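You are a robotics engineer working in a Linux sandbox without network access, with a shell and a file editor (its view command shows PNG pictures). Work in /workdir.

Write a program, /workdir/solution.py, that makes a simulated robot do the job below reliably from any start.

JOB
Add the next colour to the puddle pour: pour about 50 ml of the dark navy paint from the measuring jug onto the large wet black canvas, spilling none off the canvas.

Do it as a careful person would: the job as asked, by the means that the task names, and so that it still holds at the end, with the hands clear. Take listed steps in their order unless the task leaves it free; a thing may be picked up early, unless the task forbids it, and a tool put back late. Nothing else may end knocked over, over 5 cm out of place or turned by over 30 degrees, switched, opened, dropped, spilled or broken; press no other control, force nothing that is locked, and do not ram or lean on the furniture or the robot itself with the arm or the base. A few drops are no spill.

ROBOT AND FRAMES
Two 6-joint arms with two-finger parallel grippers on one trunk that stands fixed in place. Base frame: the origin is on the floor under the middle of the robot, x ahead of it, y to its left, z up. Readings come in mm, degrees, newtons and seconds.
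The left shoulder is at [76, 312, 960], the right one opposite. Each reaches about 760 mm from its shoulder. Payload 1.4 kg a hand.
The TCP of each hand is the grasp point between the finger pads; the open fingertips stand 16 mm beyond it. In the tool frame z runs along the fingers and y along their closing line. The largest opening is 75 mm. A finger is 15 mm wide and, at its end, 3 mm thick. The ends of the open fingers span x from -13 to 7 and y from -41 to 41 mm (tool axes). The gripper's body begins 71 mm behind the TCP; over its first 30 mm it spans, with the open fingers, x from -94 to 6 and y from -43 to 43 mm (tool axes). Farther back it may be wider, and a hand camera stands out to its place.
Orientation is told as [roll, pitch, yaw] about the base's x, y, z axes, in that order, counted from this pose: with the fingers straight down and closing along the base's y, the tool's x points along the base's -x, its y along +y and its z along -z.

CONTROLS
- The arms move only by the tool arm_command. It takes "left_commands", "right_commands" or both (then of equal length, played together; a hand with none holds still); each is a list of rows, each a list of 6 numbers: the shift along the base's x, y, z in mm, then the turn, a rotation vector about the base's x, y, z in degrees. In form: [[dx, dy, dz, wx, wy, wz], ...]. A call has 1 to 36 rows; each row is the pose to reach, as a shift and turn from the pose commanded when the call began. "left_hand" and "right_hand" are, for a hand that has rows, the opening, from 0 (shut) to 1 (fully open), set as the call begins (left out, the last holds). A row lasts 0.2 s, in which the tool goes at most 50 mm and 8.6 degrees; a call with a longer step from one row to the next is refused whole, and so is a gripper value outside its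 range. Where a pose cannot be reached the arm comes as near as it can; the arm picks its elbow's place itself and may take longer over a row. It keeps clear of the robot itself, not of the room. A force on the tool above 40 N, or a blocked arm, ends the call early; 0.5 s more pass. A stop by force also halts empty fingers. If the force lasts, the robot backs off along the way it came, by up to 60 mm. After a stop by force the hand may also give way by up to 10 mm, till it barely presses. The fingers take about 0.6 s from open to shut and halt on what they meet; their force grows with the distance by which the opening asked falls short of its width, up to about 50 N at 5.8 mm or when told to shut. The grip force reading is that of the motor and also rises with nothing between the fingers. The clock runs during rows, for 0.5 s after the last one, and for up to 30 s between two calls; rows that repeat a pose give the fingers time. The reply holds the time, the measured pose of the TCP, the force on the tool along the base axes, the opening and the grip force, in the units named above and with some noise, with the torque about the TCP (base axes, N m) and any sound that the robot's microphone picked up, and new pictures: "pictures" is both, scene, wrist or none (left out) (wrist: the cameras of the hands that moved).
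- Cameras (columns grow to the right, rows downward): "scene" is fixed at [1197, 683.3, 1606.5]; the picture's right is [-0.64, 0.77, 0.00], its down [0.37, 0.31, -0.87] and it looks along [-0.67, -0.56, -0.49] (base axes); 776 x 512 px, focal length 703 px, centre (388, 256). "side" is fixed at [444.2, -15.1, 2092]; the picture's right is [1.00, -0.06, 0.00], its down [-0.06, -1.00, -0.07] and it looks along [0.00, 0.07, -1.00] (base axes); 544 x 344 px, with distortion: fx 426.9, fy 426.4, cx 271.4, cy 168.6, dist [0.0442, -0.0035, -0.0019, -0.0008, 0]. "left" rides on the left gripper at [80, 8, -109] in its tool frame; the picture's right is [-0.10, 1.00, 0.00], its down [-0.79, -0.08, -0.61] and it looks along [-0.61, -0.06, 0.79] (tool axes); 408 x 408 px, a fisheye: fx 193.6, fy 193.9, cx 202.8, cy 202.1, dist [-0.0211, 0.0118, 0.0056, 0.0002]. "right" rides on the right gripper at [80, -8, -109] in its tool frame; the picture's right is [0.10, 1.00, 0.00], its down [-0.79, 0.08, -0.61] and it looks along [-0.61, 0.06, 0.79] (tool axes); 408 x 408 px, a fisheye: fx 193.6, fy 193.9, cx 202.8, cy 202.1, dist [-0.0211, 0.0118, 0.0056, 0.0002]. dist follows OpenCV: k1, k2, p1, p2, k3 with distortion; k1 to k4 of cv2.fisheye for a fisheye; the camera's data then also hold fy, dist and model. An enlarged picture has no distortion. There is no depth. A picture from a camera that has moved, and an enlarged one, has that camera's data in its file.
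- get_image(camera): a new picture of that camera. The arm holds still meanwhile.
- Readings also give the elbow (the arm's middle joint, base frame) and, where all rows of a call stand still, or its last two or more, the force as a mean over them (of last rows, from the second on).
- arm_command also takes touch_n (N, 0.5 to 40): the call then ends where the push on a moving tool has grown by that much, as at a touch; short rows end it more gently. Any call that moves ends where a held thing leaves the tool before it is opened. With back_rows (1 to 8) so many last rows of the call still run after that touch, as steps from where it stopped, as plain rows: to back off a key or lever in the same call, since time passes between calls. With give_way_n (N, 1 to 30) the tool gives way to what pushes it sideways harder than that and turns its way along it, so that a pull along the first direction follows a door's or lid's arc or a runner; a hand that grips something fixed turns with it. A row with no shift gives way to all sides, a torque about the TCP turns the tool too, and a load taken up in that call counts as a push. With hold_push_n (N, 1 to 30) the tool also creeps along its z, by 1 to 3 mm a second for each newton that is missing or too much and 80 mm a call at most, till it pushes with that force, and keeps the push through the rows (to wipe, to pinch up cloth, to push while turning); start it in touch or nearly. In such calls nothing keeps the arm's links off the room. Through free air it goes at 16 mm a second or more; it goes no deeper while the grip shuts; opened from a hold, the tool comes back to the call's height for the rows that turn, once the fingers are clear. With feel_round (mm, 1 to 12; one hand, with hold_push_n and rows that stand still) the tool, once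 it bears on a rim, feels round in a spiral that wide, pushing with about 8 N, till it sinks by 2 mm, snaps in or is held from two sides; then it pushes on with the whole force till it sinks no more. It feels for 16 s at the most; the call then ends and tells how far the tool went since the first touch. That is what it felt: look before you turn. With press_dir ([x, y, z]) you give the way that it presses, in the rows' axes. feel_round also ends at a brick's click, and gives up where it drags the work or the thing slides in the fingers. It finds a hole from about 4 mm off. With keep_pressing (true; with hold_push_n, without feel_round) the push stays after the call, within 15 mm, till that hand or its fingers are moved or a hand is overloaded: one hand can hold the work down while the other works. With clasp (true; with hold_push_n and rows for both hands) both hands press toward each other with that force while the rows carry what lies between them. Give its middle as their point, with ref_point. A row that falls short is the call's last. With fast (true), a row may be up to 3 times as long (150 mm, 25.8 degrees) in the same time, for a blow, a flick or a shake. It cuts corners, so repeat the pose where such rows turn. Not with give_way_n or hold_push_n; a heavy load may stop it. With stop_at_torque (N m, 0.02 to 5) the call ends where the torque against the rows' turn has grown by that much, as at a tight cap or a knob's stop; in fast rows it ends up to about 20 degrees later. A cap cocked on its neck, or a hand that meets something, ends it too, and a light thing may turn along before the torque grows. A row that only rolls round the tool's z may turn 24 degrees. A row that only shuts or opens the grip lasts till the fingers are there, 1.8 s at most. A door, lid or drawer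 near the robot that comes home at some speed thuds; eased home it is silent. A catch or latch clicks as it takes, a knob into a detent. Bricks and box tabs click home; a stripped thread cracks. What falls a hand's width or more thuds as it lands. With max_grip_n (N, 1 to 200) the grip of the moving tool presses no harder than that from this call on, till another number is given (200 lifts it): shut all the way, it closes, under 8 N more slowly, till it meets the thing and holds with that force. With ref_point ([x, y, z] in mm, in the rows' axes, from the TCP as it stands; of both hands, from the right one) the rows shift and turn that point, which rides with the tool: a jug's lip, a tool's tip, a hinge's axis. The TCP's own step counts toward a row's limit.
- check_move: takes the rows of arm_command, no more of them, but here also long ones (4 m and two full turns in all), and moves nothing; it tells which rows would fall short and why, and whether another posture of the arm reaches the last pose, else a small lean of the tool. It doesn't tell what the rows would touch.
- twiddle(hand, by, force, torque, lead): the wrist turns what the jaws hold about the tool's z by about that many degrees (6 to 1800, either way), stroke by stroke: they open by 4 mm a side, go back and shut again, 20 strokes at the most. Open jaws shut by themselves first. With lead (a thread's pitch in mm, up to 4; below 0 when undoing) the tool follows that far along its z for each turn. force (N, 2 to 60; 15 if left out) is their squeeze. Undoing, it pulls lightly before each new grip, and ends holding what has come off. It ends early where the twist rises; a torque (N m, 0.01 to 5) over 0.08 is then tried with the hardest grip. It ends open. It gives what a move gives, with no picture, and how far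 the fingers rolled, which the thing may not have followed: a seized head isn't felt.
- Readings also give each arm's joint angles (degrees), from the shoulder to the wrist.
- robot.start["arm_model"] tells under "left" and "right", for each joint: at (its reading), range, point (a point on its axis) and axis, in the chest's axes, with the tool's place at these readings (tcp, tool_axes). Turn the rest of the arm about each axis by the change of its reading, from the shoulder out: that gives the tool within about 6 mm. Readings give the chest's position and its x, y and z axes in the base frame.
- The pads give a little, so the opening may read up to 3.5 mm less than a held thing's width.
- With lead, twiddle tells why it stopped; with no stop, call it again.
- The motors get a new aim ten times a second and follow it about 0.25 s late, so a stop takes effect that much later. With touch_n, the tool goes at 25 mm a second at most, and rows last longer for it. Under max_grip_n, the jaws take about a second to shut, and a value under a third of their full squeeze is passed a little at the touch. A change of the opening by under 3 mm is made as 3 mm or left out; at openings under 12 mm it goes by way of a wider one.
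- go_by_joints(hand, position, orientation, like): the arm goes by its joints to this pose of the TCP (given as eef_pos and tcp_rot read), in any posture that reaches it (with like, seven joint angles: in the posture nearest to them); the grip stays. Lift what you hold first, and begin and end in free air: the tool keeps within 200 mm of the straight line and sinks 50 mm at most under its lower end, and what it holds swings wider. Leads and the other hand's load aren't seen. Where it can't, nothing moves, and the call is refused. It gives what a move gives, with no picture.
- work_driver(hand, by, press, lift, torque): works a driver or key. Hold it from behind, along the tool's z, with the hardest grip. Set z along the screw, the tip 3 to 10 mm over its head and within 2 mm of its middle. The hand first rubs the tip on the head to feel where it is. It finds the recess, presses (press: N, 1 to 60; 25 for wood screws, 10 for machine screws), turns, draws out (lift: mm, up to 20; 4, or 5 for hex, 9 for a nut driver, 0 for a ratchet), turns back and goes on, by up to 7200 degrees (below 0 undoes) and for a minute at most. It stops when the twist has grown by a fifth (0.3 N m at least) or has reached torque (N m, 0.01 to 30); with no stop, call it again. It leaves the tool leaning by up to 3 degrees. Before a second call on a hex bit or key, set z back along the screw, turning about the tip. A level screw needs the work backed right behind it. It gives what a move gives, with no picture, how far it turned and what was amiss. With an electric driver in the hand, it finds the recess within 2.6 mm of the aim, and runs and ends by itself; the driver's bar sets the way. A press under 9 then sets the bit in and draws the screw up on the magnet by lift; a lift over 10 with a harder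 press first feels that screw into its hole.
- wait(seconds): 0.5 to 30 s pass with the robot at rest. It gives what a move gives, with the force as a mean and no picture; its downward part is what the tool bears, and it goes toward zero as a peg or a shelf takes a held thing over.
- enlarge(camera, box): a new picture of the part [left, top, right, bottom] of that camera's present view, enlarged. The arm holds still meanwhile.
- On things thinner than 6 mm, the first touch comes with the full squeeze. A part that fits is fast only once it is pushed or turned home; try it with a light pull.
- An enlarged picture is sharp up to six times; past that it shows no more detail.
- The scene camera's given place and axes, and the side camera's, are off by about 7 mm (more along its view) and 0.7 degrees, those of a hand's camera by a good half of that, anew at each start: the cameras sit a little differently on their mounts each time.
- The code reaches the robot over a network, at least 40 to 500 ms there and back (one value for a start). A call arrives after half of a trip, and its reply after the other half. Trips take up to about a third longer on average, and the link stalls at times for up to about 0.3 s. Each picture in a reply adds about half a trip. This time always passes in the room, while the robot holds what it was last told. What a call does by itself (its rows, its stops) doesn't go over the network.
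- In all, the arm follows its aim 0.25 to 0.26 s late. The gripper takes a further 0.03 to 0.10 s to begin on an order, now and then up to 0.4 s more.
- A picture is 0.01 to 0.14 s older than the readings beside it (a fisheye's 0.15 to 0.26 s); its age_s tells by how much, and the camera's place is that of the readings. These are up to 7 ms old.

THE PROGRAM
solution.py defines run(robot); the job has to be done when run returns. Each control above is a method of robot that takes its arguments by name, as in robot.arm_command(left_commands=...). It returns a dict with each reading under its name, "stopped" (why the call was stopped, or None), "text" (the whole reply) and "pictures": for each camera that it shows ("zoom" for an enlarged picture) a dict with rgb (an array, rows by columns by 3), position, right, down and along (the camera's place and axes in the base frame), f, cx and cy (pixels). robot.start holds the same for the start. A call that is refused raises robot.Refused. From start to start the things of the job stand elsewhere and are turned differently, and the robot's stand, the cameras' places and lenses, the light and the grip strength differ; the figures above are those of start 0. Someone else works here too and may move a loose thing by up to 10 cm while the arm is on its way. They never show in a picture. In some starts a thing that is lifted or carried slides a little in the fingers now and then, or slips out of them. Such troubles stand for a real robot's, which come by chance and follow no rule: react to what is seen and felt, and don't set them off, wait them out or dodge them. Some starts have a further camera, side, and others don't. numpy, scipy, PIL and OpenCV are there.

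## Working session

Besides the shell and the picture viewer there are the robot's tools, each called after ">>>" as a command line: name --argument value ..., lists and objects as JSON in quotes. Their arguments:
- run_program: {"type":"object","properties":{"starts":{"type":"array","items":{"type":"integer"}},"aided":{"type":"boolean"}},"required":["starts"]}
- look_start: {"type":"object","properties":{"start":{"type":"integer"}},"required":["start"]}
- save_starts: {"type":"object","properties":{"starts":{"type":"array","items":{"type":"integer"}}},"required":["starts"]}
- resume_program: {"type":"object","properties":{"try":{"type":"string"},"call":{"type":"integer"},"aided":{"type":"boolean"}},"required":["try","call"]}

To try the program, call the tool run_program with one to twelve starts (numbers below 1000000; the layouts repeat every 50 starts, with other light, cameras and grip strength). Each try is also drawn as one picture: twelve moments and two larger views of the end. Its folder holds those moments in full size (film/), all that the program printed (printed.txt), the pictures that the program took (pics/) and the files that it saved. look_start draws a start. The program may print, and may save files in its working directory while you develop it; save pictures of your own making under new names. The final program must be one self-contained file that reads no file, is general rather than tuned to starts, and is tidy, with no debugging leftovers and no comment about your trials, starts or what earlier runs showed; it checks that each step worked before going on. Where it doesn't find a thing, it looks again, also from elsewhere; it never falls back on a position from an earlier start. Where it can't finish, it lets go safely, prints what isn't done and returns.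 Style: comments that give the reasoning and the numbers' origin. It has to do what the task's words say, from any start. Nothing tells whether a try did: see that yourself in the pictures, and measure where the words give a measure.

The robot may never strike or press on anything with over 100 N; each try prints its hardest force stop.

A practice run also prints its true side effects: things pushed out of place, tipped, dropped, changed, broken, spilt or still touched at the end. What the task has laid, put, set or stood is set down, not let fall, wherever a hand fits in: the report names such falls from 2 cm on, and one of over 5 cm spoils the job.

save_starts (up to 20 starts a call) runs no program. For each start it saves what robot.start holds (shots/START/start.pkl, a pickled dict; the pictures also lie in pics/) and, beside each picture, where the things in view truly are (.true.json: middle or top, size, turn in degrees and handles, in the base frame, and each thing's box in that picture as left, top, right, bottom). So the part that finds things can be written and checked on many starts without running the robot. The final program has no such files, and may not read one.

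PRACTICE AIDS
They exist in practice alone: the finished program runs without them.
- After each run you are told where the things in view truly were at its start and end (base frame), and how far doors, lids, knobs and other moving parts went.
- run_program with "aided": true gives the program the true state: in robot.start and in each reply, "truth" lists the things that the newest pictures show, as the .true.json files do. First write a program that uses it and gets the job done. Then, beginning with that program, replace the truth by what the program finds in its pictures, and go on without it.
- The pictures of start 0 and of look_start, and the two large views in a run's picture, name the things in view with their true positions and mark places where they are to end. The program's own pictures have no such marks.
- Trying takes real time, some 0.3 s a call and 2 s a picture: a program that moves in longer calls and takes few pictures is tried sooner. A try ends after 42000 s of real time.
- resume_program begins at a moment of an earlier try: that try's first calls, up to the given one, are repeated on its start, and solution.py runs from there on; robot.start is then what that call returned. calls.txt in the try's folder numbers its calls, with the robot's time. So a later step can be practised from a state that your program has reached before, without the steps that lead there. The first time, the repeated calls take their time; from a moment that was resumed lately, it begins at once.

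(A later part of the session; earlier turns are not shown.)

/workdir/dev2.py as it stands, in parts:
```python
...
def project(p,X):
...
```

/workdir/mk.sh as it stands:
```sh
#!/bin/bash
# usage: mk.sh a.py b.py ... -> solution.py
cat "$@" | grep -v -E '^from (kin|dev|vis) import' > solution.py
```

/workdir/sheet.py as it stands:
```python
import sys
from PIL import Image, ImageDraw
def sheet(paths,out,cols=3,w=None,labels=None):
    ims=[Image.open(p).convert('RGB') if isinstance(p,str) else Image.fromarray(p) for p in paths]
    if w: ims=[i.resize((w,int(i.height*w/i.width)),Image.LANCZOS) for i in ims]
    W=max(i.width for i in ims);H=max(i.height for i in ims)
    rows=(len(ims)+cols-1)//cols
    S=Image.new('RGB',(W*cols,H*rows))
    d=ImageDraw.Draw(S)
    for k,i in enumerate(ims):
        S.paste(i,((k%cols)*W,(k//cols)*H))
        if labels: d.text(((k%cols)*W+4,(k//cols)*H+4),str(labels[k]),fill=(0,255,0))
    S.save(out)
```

View /workdir/v/a.png

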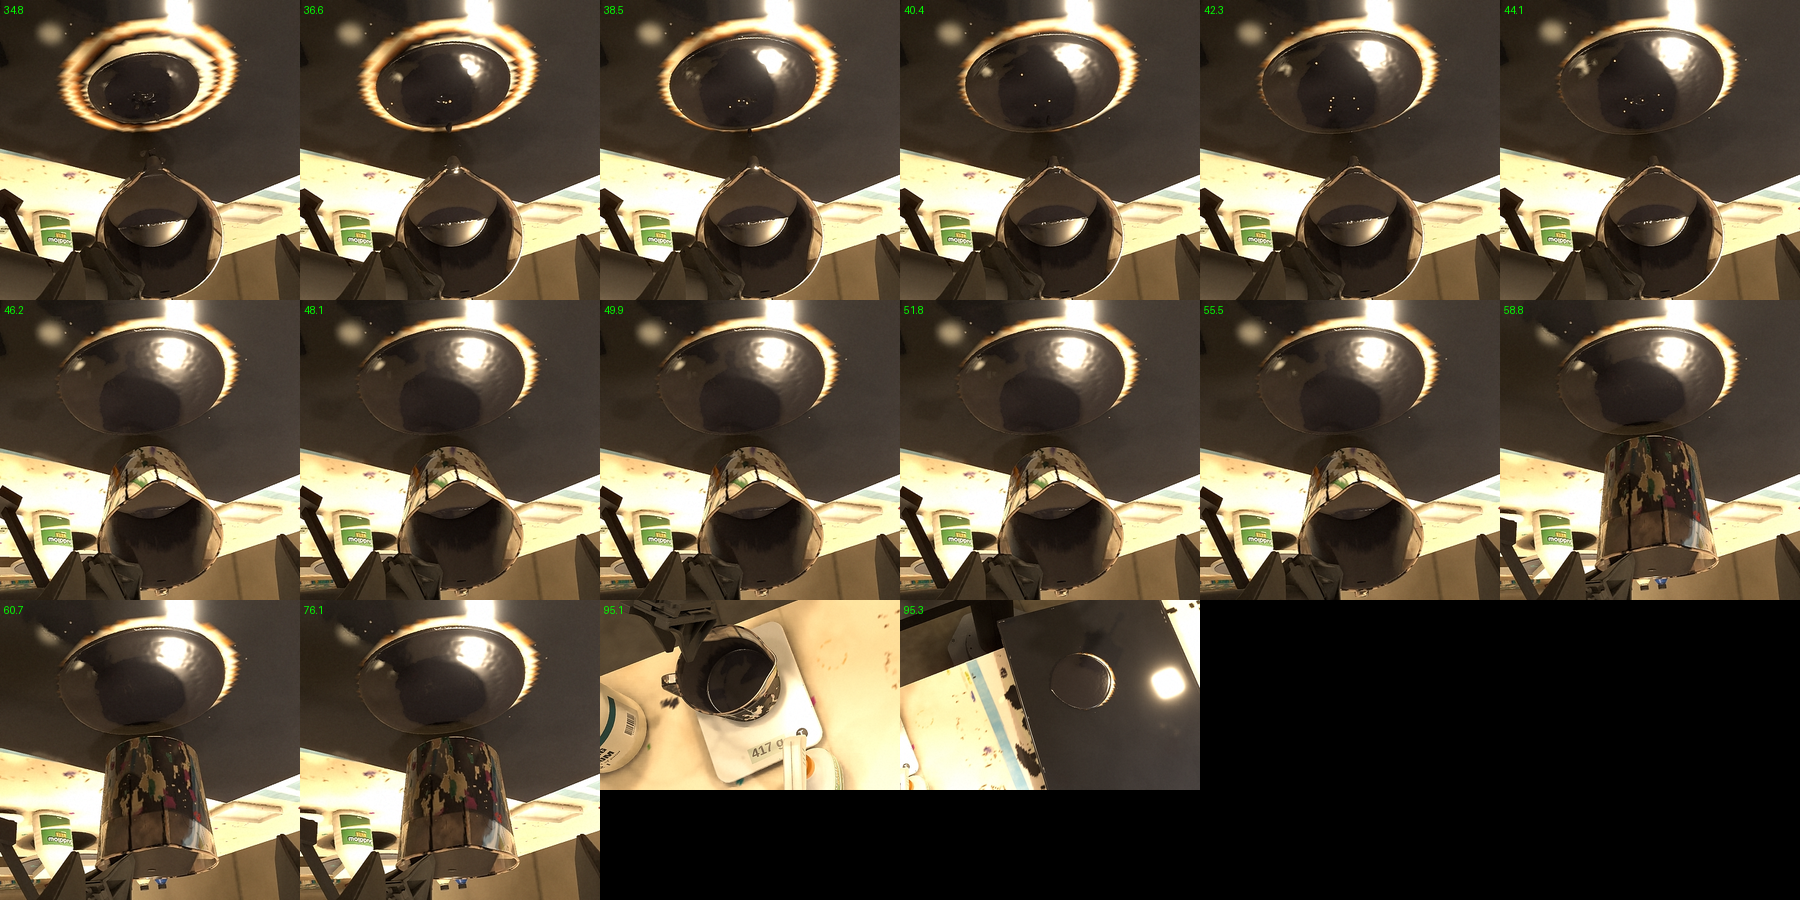

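```bash
cd /workdir
python3 -c "
from sheet import *
import numpy as np
a=Image.open('runs/012_start2/pics/068_zoom.png').crop((80,0,544,250)).resize((1160,625),Image.LANCZOS)
b=Image.open('runs/012_start2/pics/055_zoom.png').resize((625,625),Image.LANCZOS)
S=Image.new('RGB',(1785,625));S.paste(a,(0,0));S.paste(b,(1160,0));S.save('v/a.png')
"; grep '^t' runs/012_start2/printed.txt | awk 'NR>=28 && NR<=36' | cut -c1-180; sed -n 38,48p runs/012_start2/calls.txt | tr '\n' ';'
```

```text
t 74.4 p [ 588.8  -47.4 1136.1] e [-0.03 -1.11  9.62] qe [-0.11 -0.62 -0.76  0.68  0.28 -0.15] w 5.7 ([641.0, -42.0, 1070.0], 119.0, 56, [964.0, 1175.0], [657.0, -73.0, 1138.0])
t 79.3 p [ 605.7  -77.9 1104.1] e [-1.89  0.88 11.1 ] qe [ 0.2  -1.3   0.68 -1.03 -0.1  -0.17] w 5.7 ([628.0, -28.0, 1049.0], 119.0, 6, [978.0, 1120.0], [663.0, -94.0, 1061.0])
t 84.4 p [ 494.8 -333.5 1095.2] e [3.61 0.87 2.2 ] qe [ 0.08  0.58 -0.75 -0.17  0.08  0.2 ] w 5.7 ([521.0, -284.0, 1039.0], 113.0, 5, [971.0, 1108.0], [550.0, -354.0, 1050.0])
t 88.3 p [ 455.4 -540.2 1070.4] e [-1.76  2.64  2.4 ] qe [ 0.11 -0.88  0.63 -0.18  0.32 -0.33] w 5.7 ([504.0, -508.0, 1014.0], 83.0, 4, [946.0, 1082.0], [495.0, -583.0, 1024.0])
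t 90.5 p [ 459.  -543.7 1040.9] e [ 1.84 -0.86 14.9 ] qe [-0.08 -0.98 -0.93 -0.07  0.34 -0.35] w 5.7 ([509.0, -512.0, 985.0], 83.0, 6, [915.0, 1055.0], [500.0, -587.0, 996.0])
t 91.8 p [ 459.3 -543.2 1039.8] e [ 2.14 -0.36 13.8 ] qe [ 0.03 -0.93 -0.74 -0.29  0.24 -0.34] w 5.7 ([510.0, -512.0, 985.0], 83.0, 6, [915.0, 1056.0], [500.0, -587.0, 997.0])
t 93.0 p [ 458.8 -543.5 1038.6] e [ 1.64 -0.66 12.6 ] qe [-0.02 -0.84 -0.73 -0.15  0.2  -0.35] w 5.7 ([510.0, -512.0, 985.0], 83.0, 6, [915.0, 1056.0], [500.0, -587.0, 997.0])
t 94.9 p [ 458.8 -543.4 1038. ] e [ 1.64 -0.56 12.  ] qe [ 0.11 -0.84 -0.51 -0.44 -0.18 -0.12] w 33.6 ([508.0, -513.0, 980.0], 76.0, 0, [918.0, 1042.0], [490.0, -587.0, 990.0])
t 96.3 p [ 457.7 -542.6 1073. ] e [ 0.54  0.24 -3.  ] qe [ 0.14  0.2   0.34 -0.34 -0.2  -0.1 ] w 33.6 ([508.0, -513.0, 980.0], 76.0, 0, [918.0, 1042.0], [490.0, -587.0, 990.0])
38 70.6 s arm_command;39 70.8 s enlarge;40 72.5 s arm_command;41 72.6 s enlarge;42 74.4 s arm_command;43 74.5 s enlarge;44 79.3 s arm_command;45 84.4 s arm_command;46 88.3 s arm_command;47 90.5 s arm_command;48 91.8 s arm_command;
```

View /workdir/v/a.png

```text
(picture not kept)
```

```bash
cd /workdir && cat > e7.py <<'E'
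def run(robot):
    r=robot.get_image(camera='left');p=r['pictures']['left']
    pt=np.array([590,35,1040.]);u,v=project(p,pt);k=115/np.linalg.norm(pt-p['position'])*p['f']
    b=[int(u-k),max(0,int(v-k)),int(u+k),int(v+k)]
    for dt in (0,0,0,1,1,2,3,3,5,5,10,20):
        if dt: robot.wait(seconds=dt)
        robot.enlarge(camera='left',box=b)
E
./mk.sh kin.py dev.py dev2.py e7.py
```

```text
(no output)
```

>>> resume_program --try "012_start2" --call 44 --aided true

```text
start 2: the program ran to its end; ended at 138 s after 22 calls; force stops 0; side effects: spilled 5 ml or g; spilled 5 ml, and the words allow no drop; something was spilt; picture: runs/014_start2/film.png
truly, at the start (base frame, mm): measuring jug middle [513.0, -289.0, 962.0], turned 115.0 degrees; large wet canvas middle [656.0, 116.0, 925.0], turned 173.0 degrees; kitchen scale middle [525.0, -500.0, 909.0], turned 92.0 degrees; pouring medium jug middle [485.0, -725.0, 1007.0], turned 90.0 degrees; kitchen scale tare button middle [609.0, -442.0, 919.0], slid to -0.0 (shut 0.0, open 2.0); white paint cup middle [542.0, 546.0, 948.0], turned 90.0 degrees; pouring medium pump middle [508.0, -725.0, 1145.0], slid to -0.0 (shut 0.0, open 22.0); water spray bottle middle [700.0, -435.0, 1012.0], turned 165.0 degrees; magenta paint cup middle [659.0, 566.0, 947.0], turned 90.0 degrees
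truly, at the end (base frame, mm): measuring jug middle [631.0, -29.0, 1047.0], turned 118.0 degrees; large wet canvas middle [656.0, 116.0, 925.0], turned 173.0 degrees; water spray bottle middle [700.0, -435.0, 1012.0], turned 165.0 degrees; water spray bottle trigger middle [730.0, -443.0, 1080.0], turned to -0.0 degrees (shut 0.0, open 20.0); white paint cup middle [542.0, 546.0, 948.0], turned 90.0 degrees; kitchen scale tare button middle [609.0, -442.0, 919.0], slid to -0.0 (shut 0.0, open 2.0)
truly, parts that move: kitchen scale tare button slides from 0 (shut) to 2 (open) mm: -0 at the start, -0 to -0 on the way, -0 at the end; pouring medium pump slides from 0 (shut) to 22 (open) mm: -0 at the start, -0 to -0 on the way, -0 at the end; water spray bottle trigger turns from 0 (shut) to 20 (open) degrees: -0 at the start, -0 to -0 on the way, -0 at the end; spinner plate turns from 0 (shut) to 360 (open) degrees: -0 at the start, -0 to -0 on the way, -0 at the end
```

```bash
cd /workdir; python3 -c "
from sheet import *
import glob
f=sorted(glob.glob('runs/014_*/pics/*zoom*.png'));print(len(f))
t=[l.split()[1] for l in open('runs/014_start2/calls.txt') if 'enlarge' in l][-len(f):]
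I=[0,1,3,4,5,6,7,8,9,11]
sheet([f[i] for i in I],'v/a.png',5,360,[t[i] for i in I])
"; ls runs/014_start2/film
```

```text
12
00_0s.png
01_12s.png
02_25s.png
03_31s.png
04_45s.png
05_58s.png
06_69s.png
07_79s.png
08_94s.png
09_100s.png
10_117s.png
11_138s.png
```

View /workdir/v/a.png

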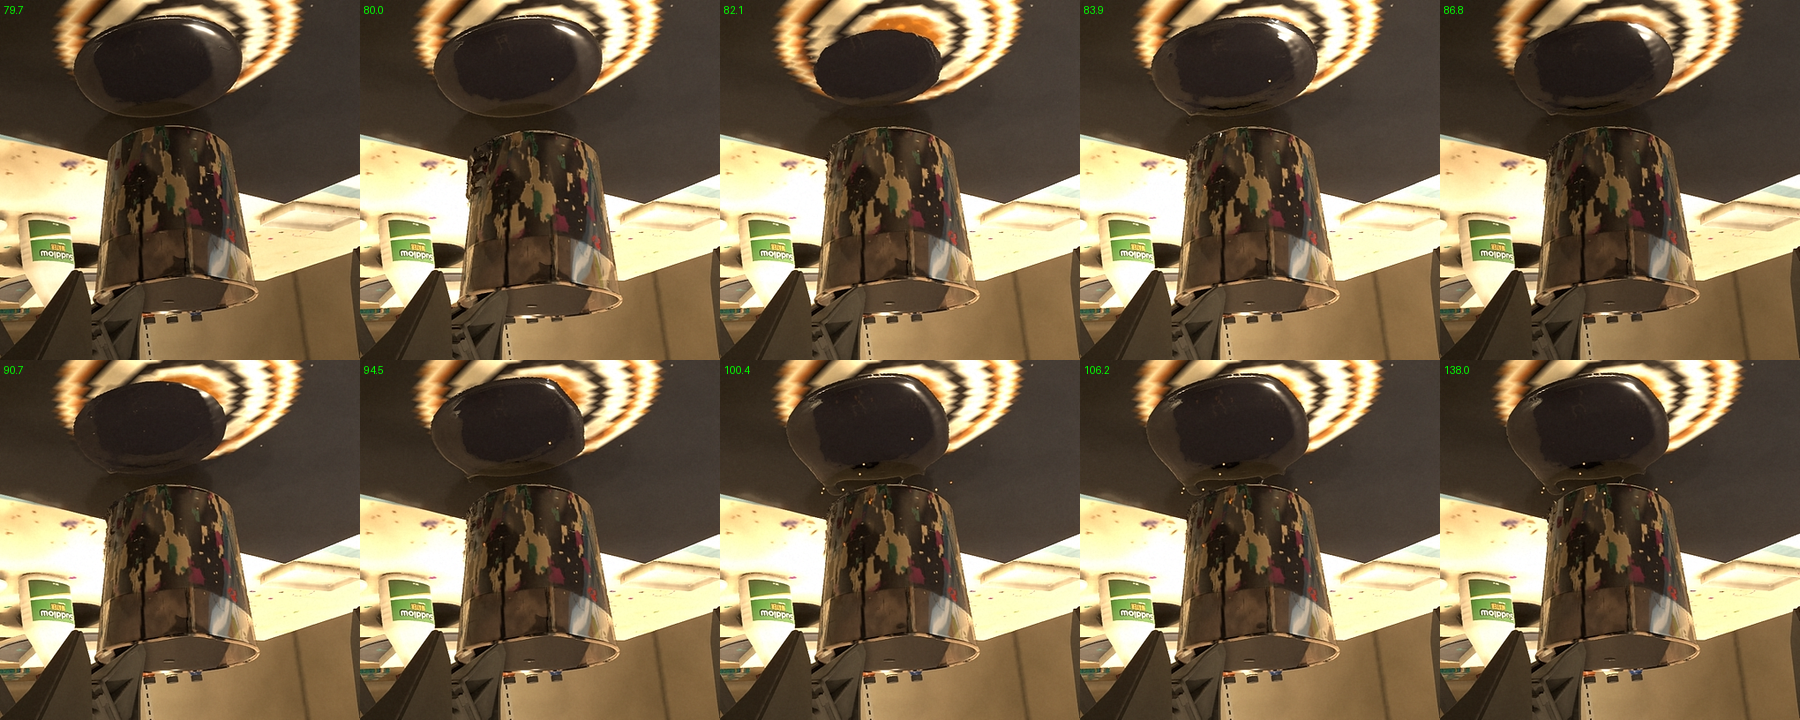

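```bash
cd /workdir && python3 -c "
from sheet import *
import glob,numpy as np
f=sorted(glob.glob('runs/014_*/pics/*zoom*.png'))
ims=[np.array(Image.open(f[i]).crop((90,90,330,330)).resize((600,600),Image.LANCZOS)) for i in (1,2,11)]
ims=[(255*(i/255)**.6).astype('uint8') for i in ims]
ims+=[np.array(Image.open('runs/014_start2/film/'+n).convert('RGB').crop((280,160,560,440)).resize((600,600),Image.LANCZOS)) for n in ('05_58s.png','07_79s.png','11_138s.png')]
sheet(ims,'v/a.png',3)
"
```

```text
(no output)
```

View /workdir/v/a.png

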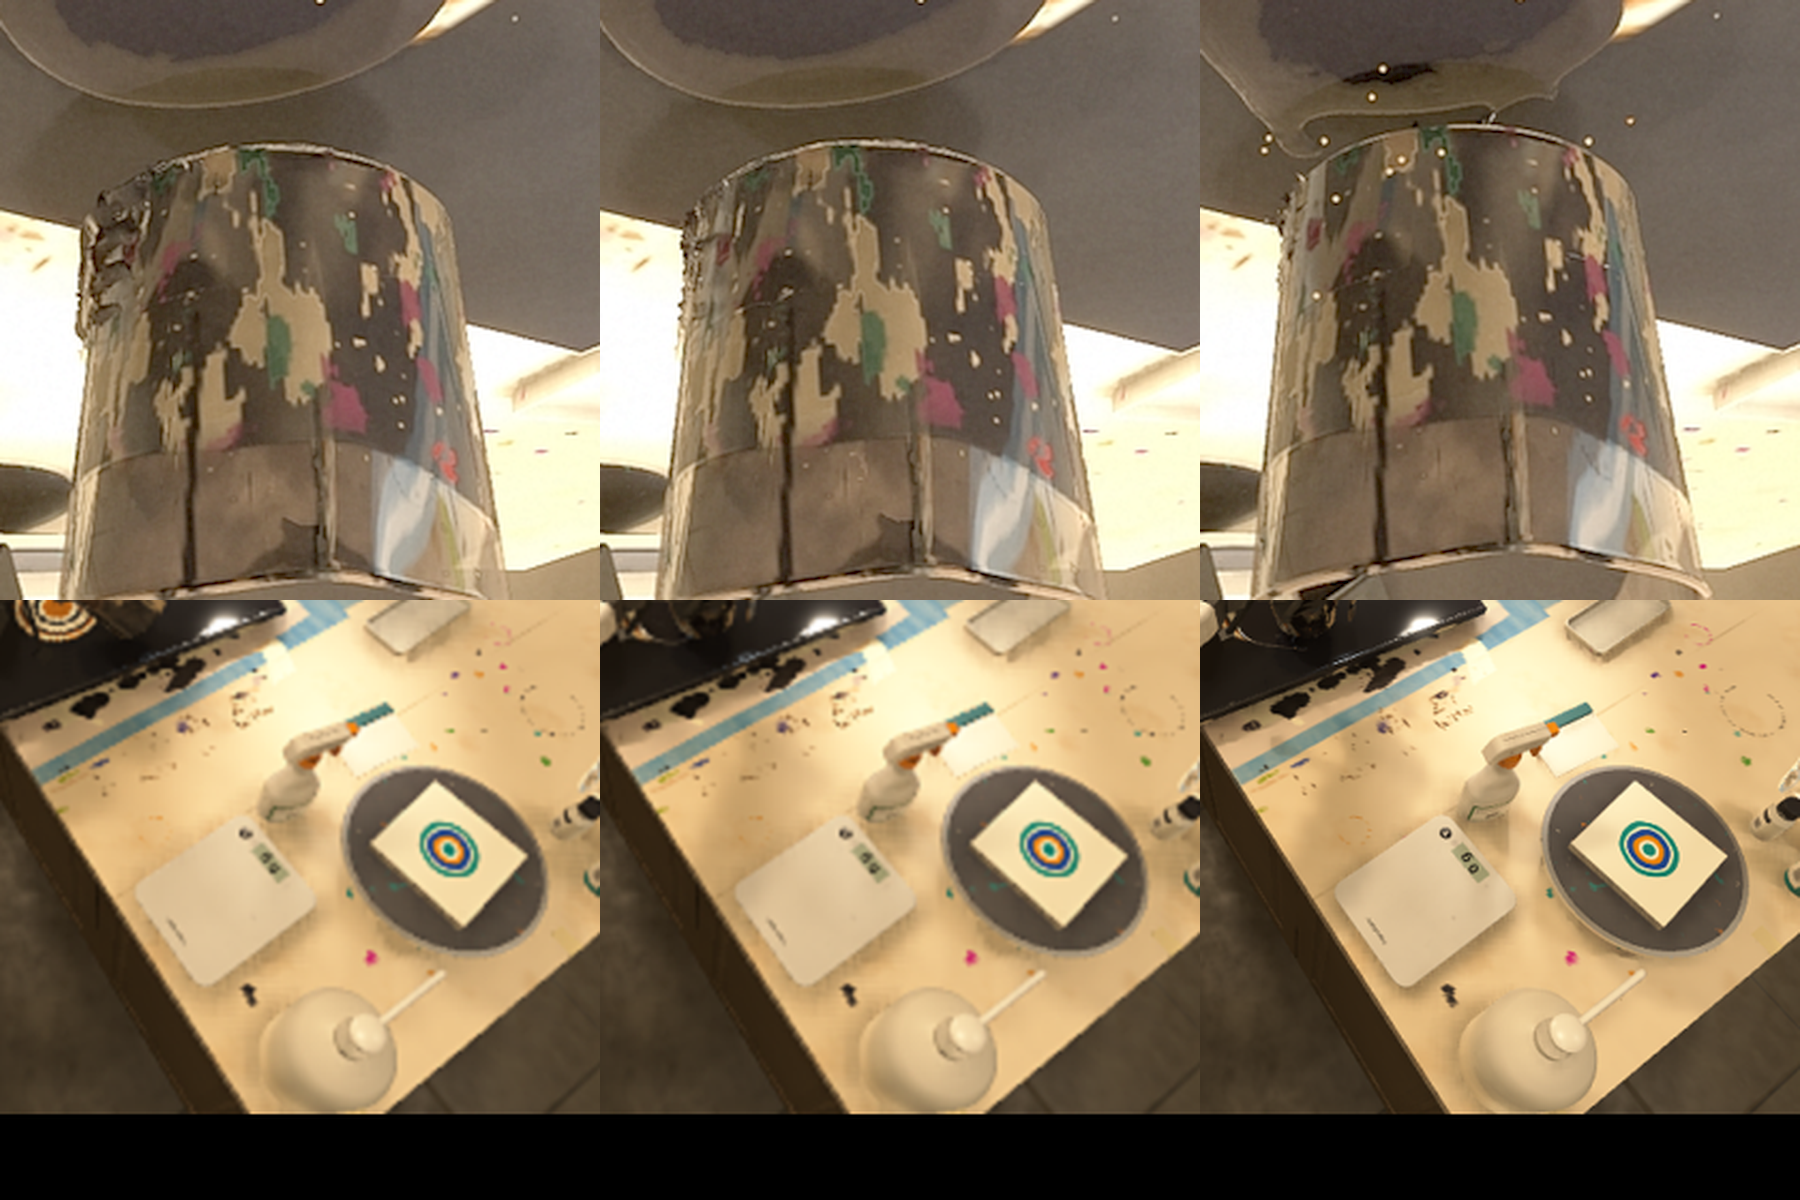

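```bash
cd /workdir && ls && cat kin.py && cat dev.py && cat dev2.py
```

```text
data.py
dev.py
dev2.py
e1.py
e2.py
e3.py
e4.py
e5.py
e6.py
e7.py
k0.py
kin.py
mk.sh
pics
runs
sag.py
sheet.py
shots
solution.py
start0
summ.py
v
import numpy as np
from scipy.spatial.transform import Rotation as Rot
def Rx(a): a=np.radians(a);c,s=np.cos(a),np.sin(a);return np.array([[1,0,0],[0,c,-s],[0,s,c]])
def Ry(a): a=np.radians(a);c,s=np.cos(a),np.sin(a);return np.array([[c,0,s],[0,1,0],[-s,0,c]])
def Rz(a): a=np.radians(a);c,s=np.cos(a),np.sin(a);return np.array([[c,-s,0],[s,c,0],[0,0,1]])
DOWN=np.diag([-1.,1,-1])
def T(R=np.eye(3),p=(0,0,0)):
    M=np.eye(4);M[:3,:3]=R;M[:3,3]=p;return M
def inv(M): return T(M[:3,:3].T,-M[:3,:3].T@M[:3,3])
def read_pose(r,h):
    a=r[h+'_tcp_rot'];return T(Rz(a[2])@Ry(a[1])@Rx(a[0])@DOWN,r[h+'_eef_pos'])
BASE={'left':np.array([60.,300,960]),'right':np.array([60.,-300,960])}
L1,L2=264.,np.hypot(245,60);B2=np.degrees(np.arctan2(60,245))
FWD=np.array([[0,0,1.],[0,1,0],[-1,0,0]])
def fk(h,q):
    # q: yaw, shoulder, elbow, wrist pitch, wrist yaw (0 straight, + left), roll
    R=Rz(q[0]);p=BASE[h]+R@[20,0,0];R=R@Ry(q[1]);p=p+R@[0,0,264]
    R=R@Ry(q[2]-90);p=p+R@[245,0,60];R=R@Ry(q[3]);p=p+R@[74,0,0]
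    R=R@Rz(q[4])@Rx(q[5]);p=p+R@[166.3,0,-44]
    return T(R@FWD,p)
def q_read(r,h):
    a=r[h+'_joint angles'];s=1 if h=='right' else -1
    return np.array([s*a[0],a[1],a[3],a[4],-s*(a[5]-90),s*a[6]])
LO=np.array([-140,-88,2,-88,-88,-118.]);HI=np.array([140,118,175,88,88,118.])
def ik(h,M):
    """vectorised: M (...,4,4) -> q (...,6), stretch (mm left)"""
    M=np.asarray(M);R=M[...,:3,:3];W=M[...,:3,3]-166.3*R[...,2]-44*R[...,0]-BASE[h]
    a=np.arctan2(W[...,1],W[...,0]);c,s=np.cos(a),np.sin(a)
    def loc(v): return c*v[...,0]+s*v[...,1],-s*v[...,0]+c*v[...,1],v[...,2]
    zr,zy,zz=loc(R[...,2]);q5=np.arcsin(np.clip(zy,-1,1));pit=np.arctan2(-zz,zr)
    xr,xy,xz=loc(R[...,0]);yr,yy,yz=loc(R[...,1])
    ur,uz=np.sin(pit),np.cos(pit)
    q6=np.arctan2(yr*ur+yz*uz,-(xr*ur+xz*uz))
    r=np.hypot(W[...,0],W[...,1])-20-74*np.cos(pit);z=W[...,2]+74*np.sin(pit);d=np.hypot(r,z)
    bend=np.arccos(np.clip((d*d-L1*L1-L2*L2)/(2*L1*L2),-1,1))
    q2=np.arctan2(r,z)-np.arctan2(L2*np.sin(bend),L1+L2*np.cos(bend))
    q3=bend+np.radians(B2);q4=pit-q2-q3+np.pi/2
    q=np.degrees(np.stack([a,q2,q3,q4,q5,q6],-1));q[...,3]=(q[...,3]+180)%360-180
    return q,L1+L2-d
def margin(h,M):
    q,st=ik(h,M);return np.minimum(np.minimum(q-LO,HI-q).min(-1),st/2)
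from kin import *
from PIL import Image
np.set_printoptions(precision=2,suppress=True,linewidth=200)
def between(A,B,mm=35,deg=6,ease=True):
    w=Rot.from_matrix(B[:3,:3]@A[:3,:3].T).as_rotvec();d=B[:3,3]-A[:3,3]
    n=max(np.linalg.norm(d)/mm,np.degrees(np.linalg.norm(w))/deg)
    n=max(1,int(np.ceil(n*(1.5 if ease else 1))))
    s=np.arange(1,n+1)/n
    if ease: s=s*s*(3-2*s)
    return [T(Rot.from_rotvec(w*t).as_matrix()@A[:3,:3],A[:3,3]+d*t) for t in s]
class Arm:
    def __init__(s,robot,h):
        s.robot=robot;s.h=h;s.r=robot.start;s.cmd=read_pose(s.r,h)
    @property
    def pose(s): return read_pose(s.r,s.h)
    def play(s,poses,hand=None,verbose=True,**kw):
        for i in range(0,len(poses),36):
            part=poses[i:i+36]
            rows=[[float(x) for x in np.r_[P[:3,3]-s.cmd[:3,3],np.degrees(Rot.from_matrix(P[:3,:3]@s.cmd[:3,:3].T).as_rotvec())]] for P in part]
            a={s.h+'_commands':rows}
            if hand is not None: a[s.h+'_hand']=hand
            k=dict(kw)
            if i+36<len(poses): k.pop('pictures',None)
            s.r=s.robot.arm_command(**a,**k);s.cmd=part[-1]
            if s.r['stopped']: print('STOPPED',s.r['text']);break
        if verbose: s.show()
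        return s.r
    def show(s,tag=''):
        r=s.r;h=s.h;P=s.pose
        print(tag,'t',r['clock'],'p',P[:3,3],'err',P[:3,3]-s.cmd[:3,3],np.degrees(Rot.from_matrix(P[:3,:3]@s.cmd[:3,:3].T).as_rotvec()),'F',r[h+'_contact_force'],r[h+'_ft_torque'],'w',r[h+'_gripper_width'],r[h+'_grip_force'],'q',q_read(r,h))
    def line(s,P,mm=35,deg=6,**kw): return s.play(between(s.cmd,P,mm,deg),**kw)
    def joint(s,P,**kw):
        a=ik(s.h,s.cmd)[0];b=ik(s.h,P)[0];n=int(max(2,np.abs(b-a).max()/2.5))
        return s.play([fk(s.h,a+(b-a)*t) for t in np.arange(1,n+1)/n],**kw)
    def hold(s,n=3,**kw): return s.play([s.cmd]*n,**kw)
def up(P,z): return T(p=(0,0,z))@P
def zoom(robot,cam,pt,R,p=None):
    p=p or robot.start['pictures'][cam];d=np.array(pt)-p['position'];H,W=p['rgb'].shape[:2]
    z=d@p['along']; u=p['cx']+p['f']*d@p['right']/z; v=p['cy']+p['f']*d@p['down']/z; r=R*p['f']/z
    b=[max(0,int(u-r)),max(0,int(v-r)),min(W,int(u+r)),min(H,int(v+r))]
    try: return robot.enlarge(camera=cam,box=b)
    except robot.Refused as e: print('refused',e)
def truth(r): return {t['name']:t for t in r.get('truth',[])}
def jug_frame(t):
    return T(Rz(t['yaw']),np.array([*t['centre'][:2],t['foot_top_z'][0]])+Rz(t['yaw'])@[14.5,0,0])
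def rim_grasp(psi,slant,side,depth=14,r=61.5,lean=7):
    # side=+1: jug lies to the tool's left (pinch on the right as seen along the heading)
    return T(Rz(psi))@T(Rz(90*side)@Rx(side*lean)@Ry(-slant)@DOWN,(r,0,124-depth))
def jt(r):
    t=truth(r).get('measuring jug')
    return t and (t['centre'],t['yaw'],t['tilt'],t['foot_top_z'],t['handles'][0])
LIP=np.array([76,0,124.])
def tilted(lip,yaw,th):
    R=Rz(yaw)@Ry(th);return T(R,np.array(lip)-R@LIP)
def biased(A,P):
    M=A.pose;return T(A.cmd[:3,:3]@M[:3,:3].T@P[:3,:3],P[:3,3]+A.cmd[:3,3]-M[:3,3])
from dev import *
import pickle
KP=np.array([80,80,80,10,10,10.])
def jac(h,q,pt):
    P=fk(h,q);p0=P[:3,:3]@pt+P[:3,3];out=[]
    for i in range(6):
        d=np.zeros(6);d[i]=.01;P=fk(h,q+d);out.append((P[:3,:3]@pt+P[:3,3]-p0)/np.radians(.01)/1000)
    return np.array(out).T
LOG=[]
class Arm2(Arm):
    load=0;com=np.zeros(3)
    def __init__(s,robot,h):
        Arm.__init__(s,robot,h);s.aim=s.cmd;s.trim=np.zeros(6)
    def ff(s,q): return np.degrees(jac(s.h,q,s.com)[2]*s.load/KP)
    def path(s,poses,**kw):
        m=margin(s.h,poses)
        if m.min()<-1: raise RuntimeError('reach %s'%m)
        qs=ik(s.h,poses)[0];s.aim=poses[-1]
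        qc=[np.clip(q+s.ff(q)+s.trim,[-140,-87,17,-87,-87,-117],HI-1) for q in qs]
        rows=[fk(s.h,q) for q in qc];rows=between(s.cmd,rows[0],12,2.5,False)+rows[1:]
        r=s.play(rows,verbose=False,**kw)
        if r['stopped'] or 'out of reach' in r['text']: print('RESET',r['text'][-300:]);s.cmd=s.pose
        s.err=ik(s.h,s.pose)[0]-qs[-1]
        print('t',r['clock'],'p',s.pose[:3,3],'e',s.pose[:3,3]-s.aim[:3,3],'qe',s.err,'w',r[s.h+'_gripper_width'],jt(r))
        LOG.append(dict(h=s.h,qc=qc[-1],aim=s.aim,r={k:v for k,v in r.items() if k!='pictures'}))
        return r
    def line(s,P,mm=35,deg=6,**kw): return s.path(between(s.aim,P,mm,deg),**kw)
    def joint(s,P,step=2.5,**kw):
        a=ik(s.h,s.aim)[0];b=ik(s.h,P)[0];n=int(max(2,np.abs(b-a).max()/step))
        return s.path([fk(s.h,a+(b-a)*t) for t in np.arange(1,n+1)/n],**kw)
    def hold(s,n=3,**kw): return s.path([s.aim]*n,**kw)
def savelog(): pickle.dump(LOG,open('log.pkl','wb'))
def rim_grasp2(psi,slant,side,depth,lean=7):
    s=np.radians(slant);back=depth*np.tan(s)+7/np.cos(s);fwd=0
    return T(Rz(psi))@T(Rz(90*side)@Rx(side*lean)@Ry(-slant)@DOWN,(62.5-.12*depth,side*fwd,124-depth))
def project(p,X):
    d=np.asarray(X,float)-p['position'];x,y,z=d@p['right'],d@p['down'],d@p['along']
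    m=p.get('model');fy=p.get('fy',p['f'])
    if m=='fisheye':
        r=np.hypot(x,y)+1e-9;th=np.arctan2(r,z);k=p['dist'];t2=th*th
        s=th*(1+t2*(k[0]+t2*(k[1]+t2*(k[2]+t2*k[3]))))/r;x=x*s;y=y*s
    else:
        x=x/z;y=y/z
        if m=='radial':
            k1,k2,p1,p2,k3=p['dist'];r2=x*x+y*y;s=1+r2*(k1+r2*(k2+r2*k3))
            x,y=x*s+2*p1*x*y+p2*(r2+2*x*x),y*s+p1*(r2+2*y*y)+2*p2*x*y
    return np.stack([p['cx']+p['f']*x,p['cy']+fy*y],-1)
def handcam(robot,A):
    p=dict(robot.start['pictures'][A.h]);D=A.pose@inv(read_pose(robot.start,A.h))
    p['position']=D[:3,:3]@p['position']+D[:3,3]
    for k in('right','down','along'):p[k]=D[:3,:3]@p[k]
    return p
def hzoom(robot,A,pt,R):
    p=handcam(robot,A);u,v=project(p,pt);r=R/np.linalg.norm(pt-p['position'])*p['f']
    b=[max(0,int(u-r)),max(0,int(v-r)),min(408,int(u+r)),min(408,int(v+r))]
    try: return robot.enlarge(camera=A.h,box=b)
    except robot.Refused as e: print('refused',e)
def look_pose(h,pt,dist,elev,head=None):
    if head is None: head=np.degrees(np.arctan2(*(pt-BASE[h])[1::-1]))
    R=Rz(head)@Ry(elev+10-90)@DOWN;cam=pt-dist*Rz(head)@Ry(elev)@[1,0,0]
    return T(R,cam-R@[80,0,-109])
```

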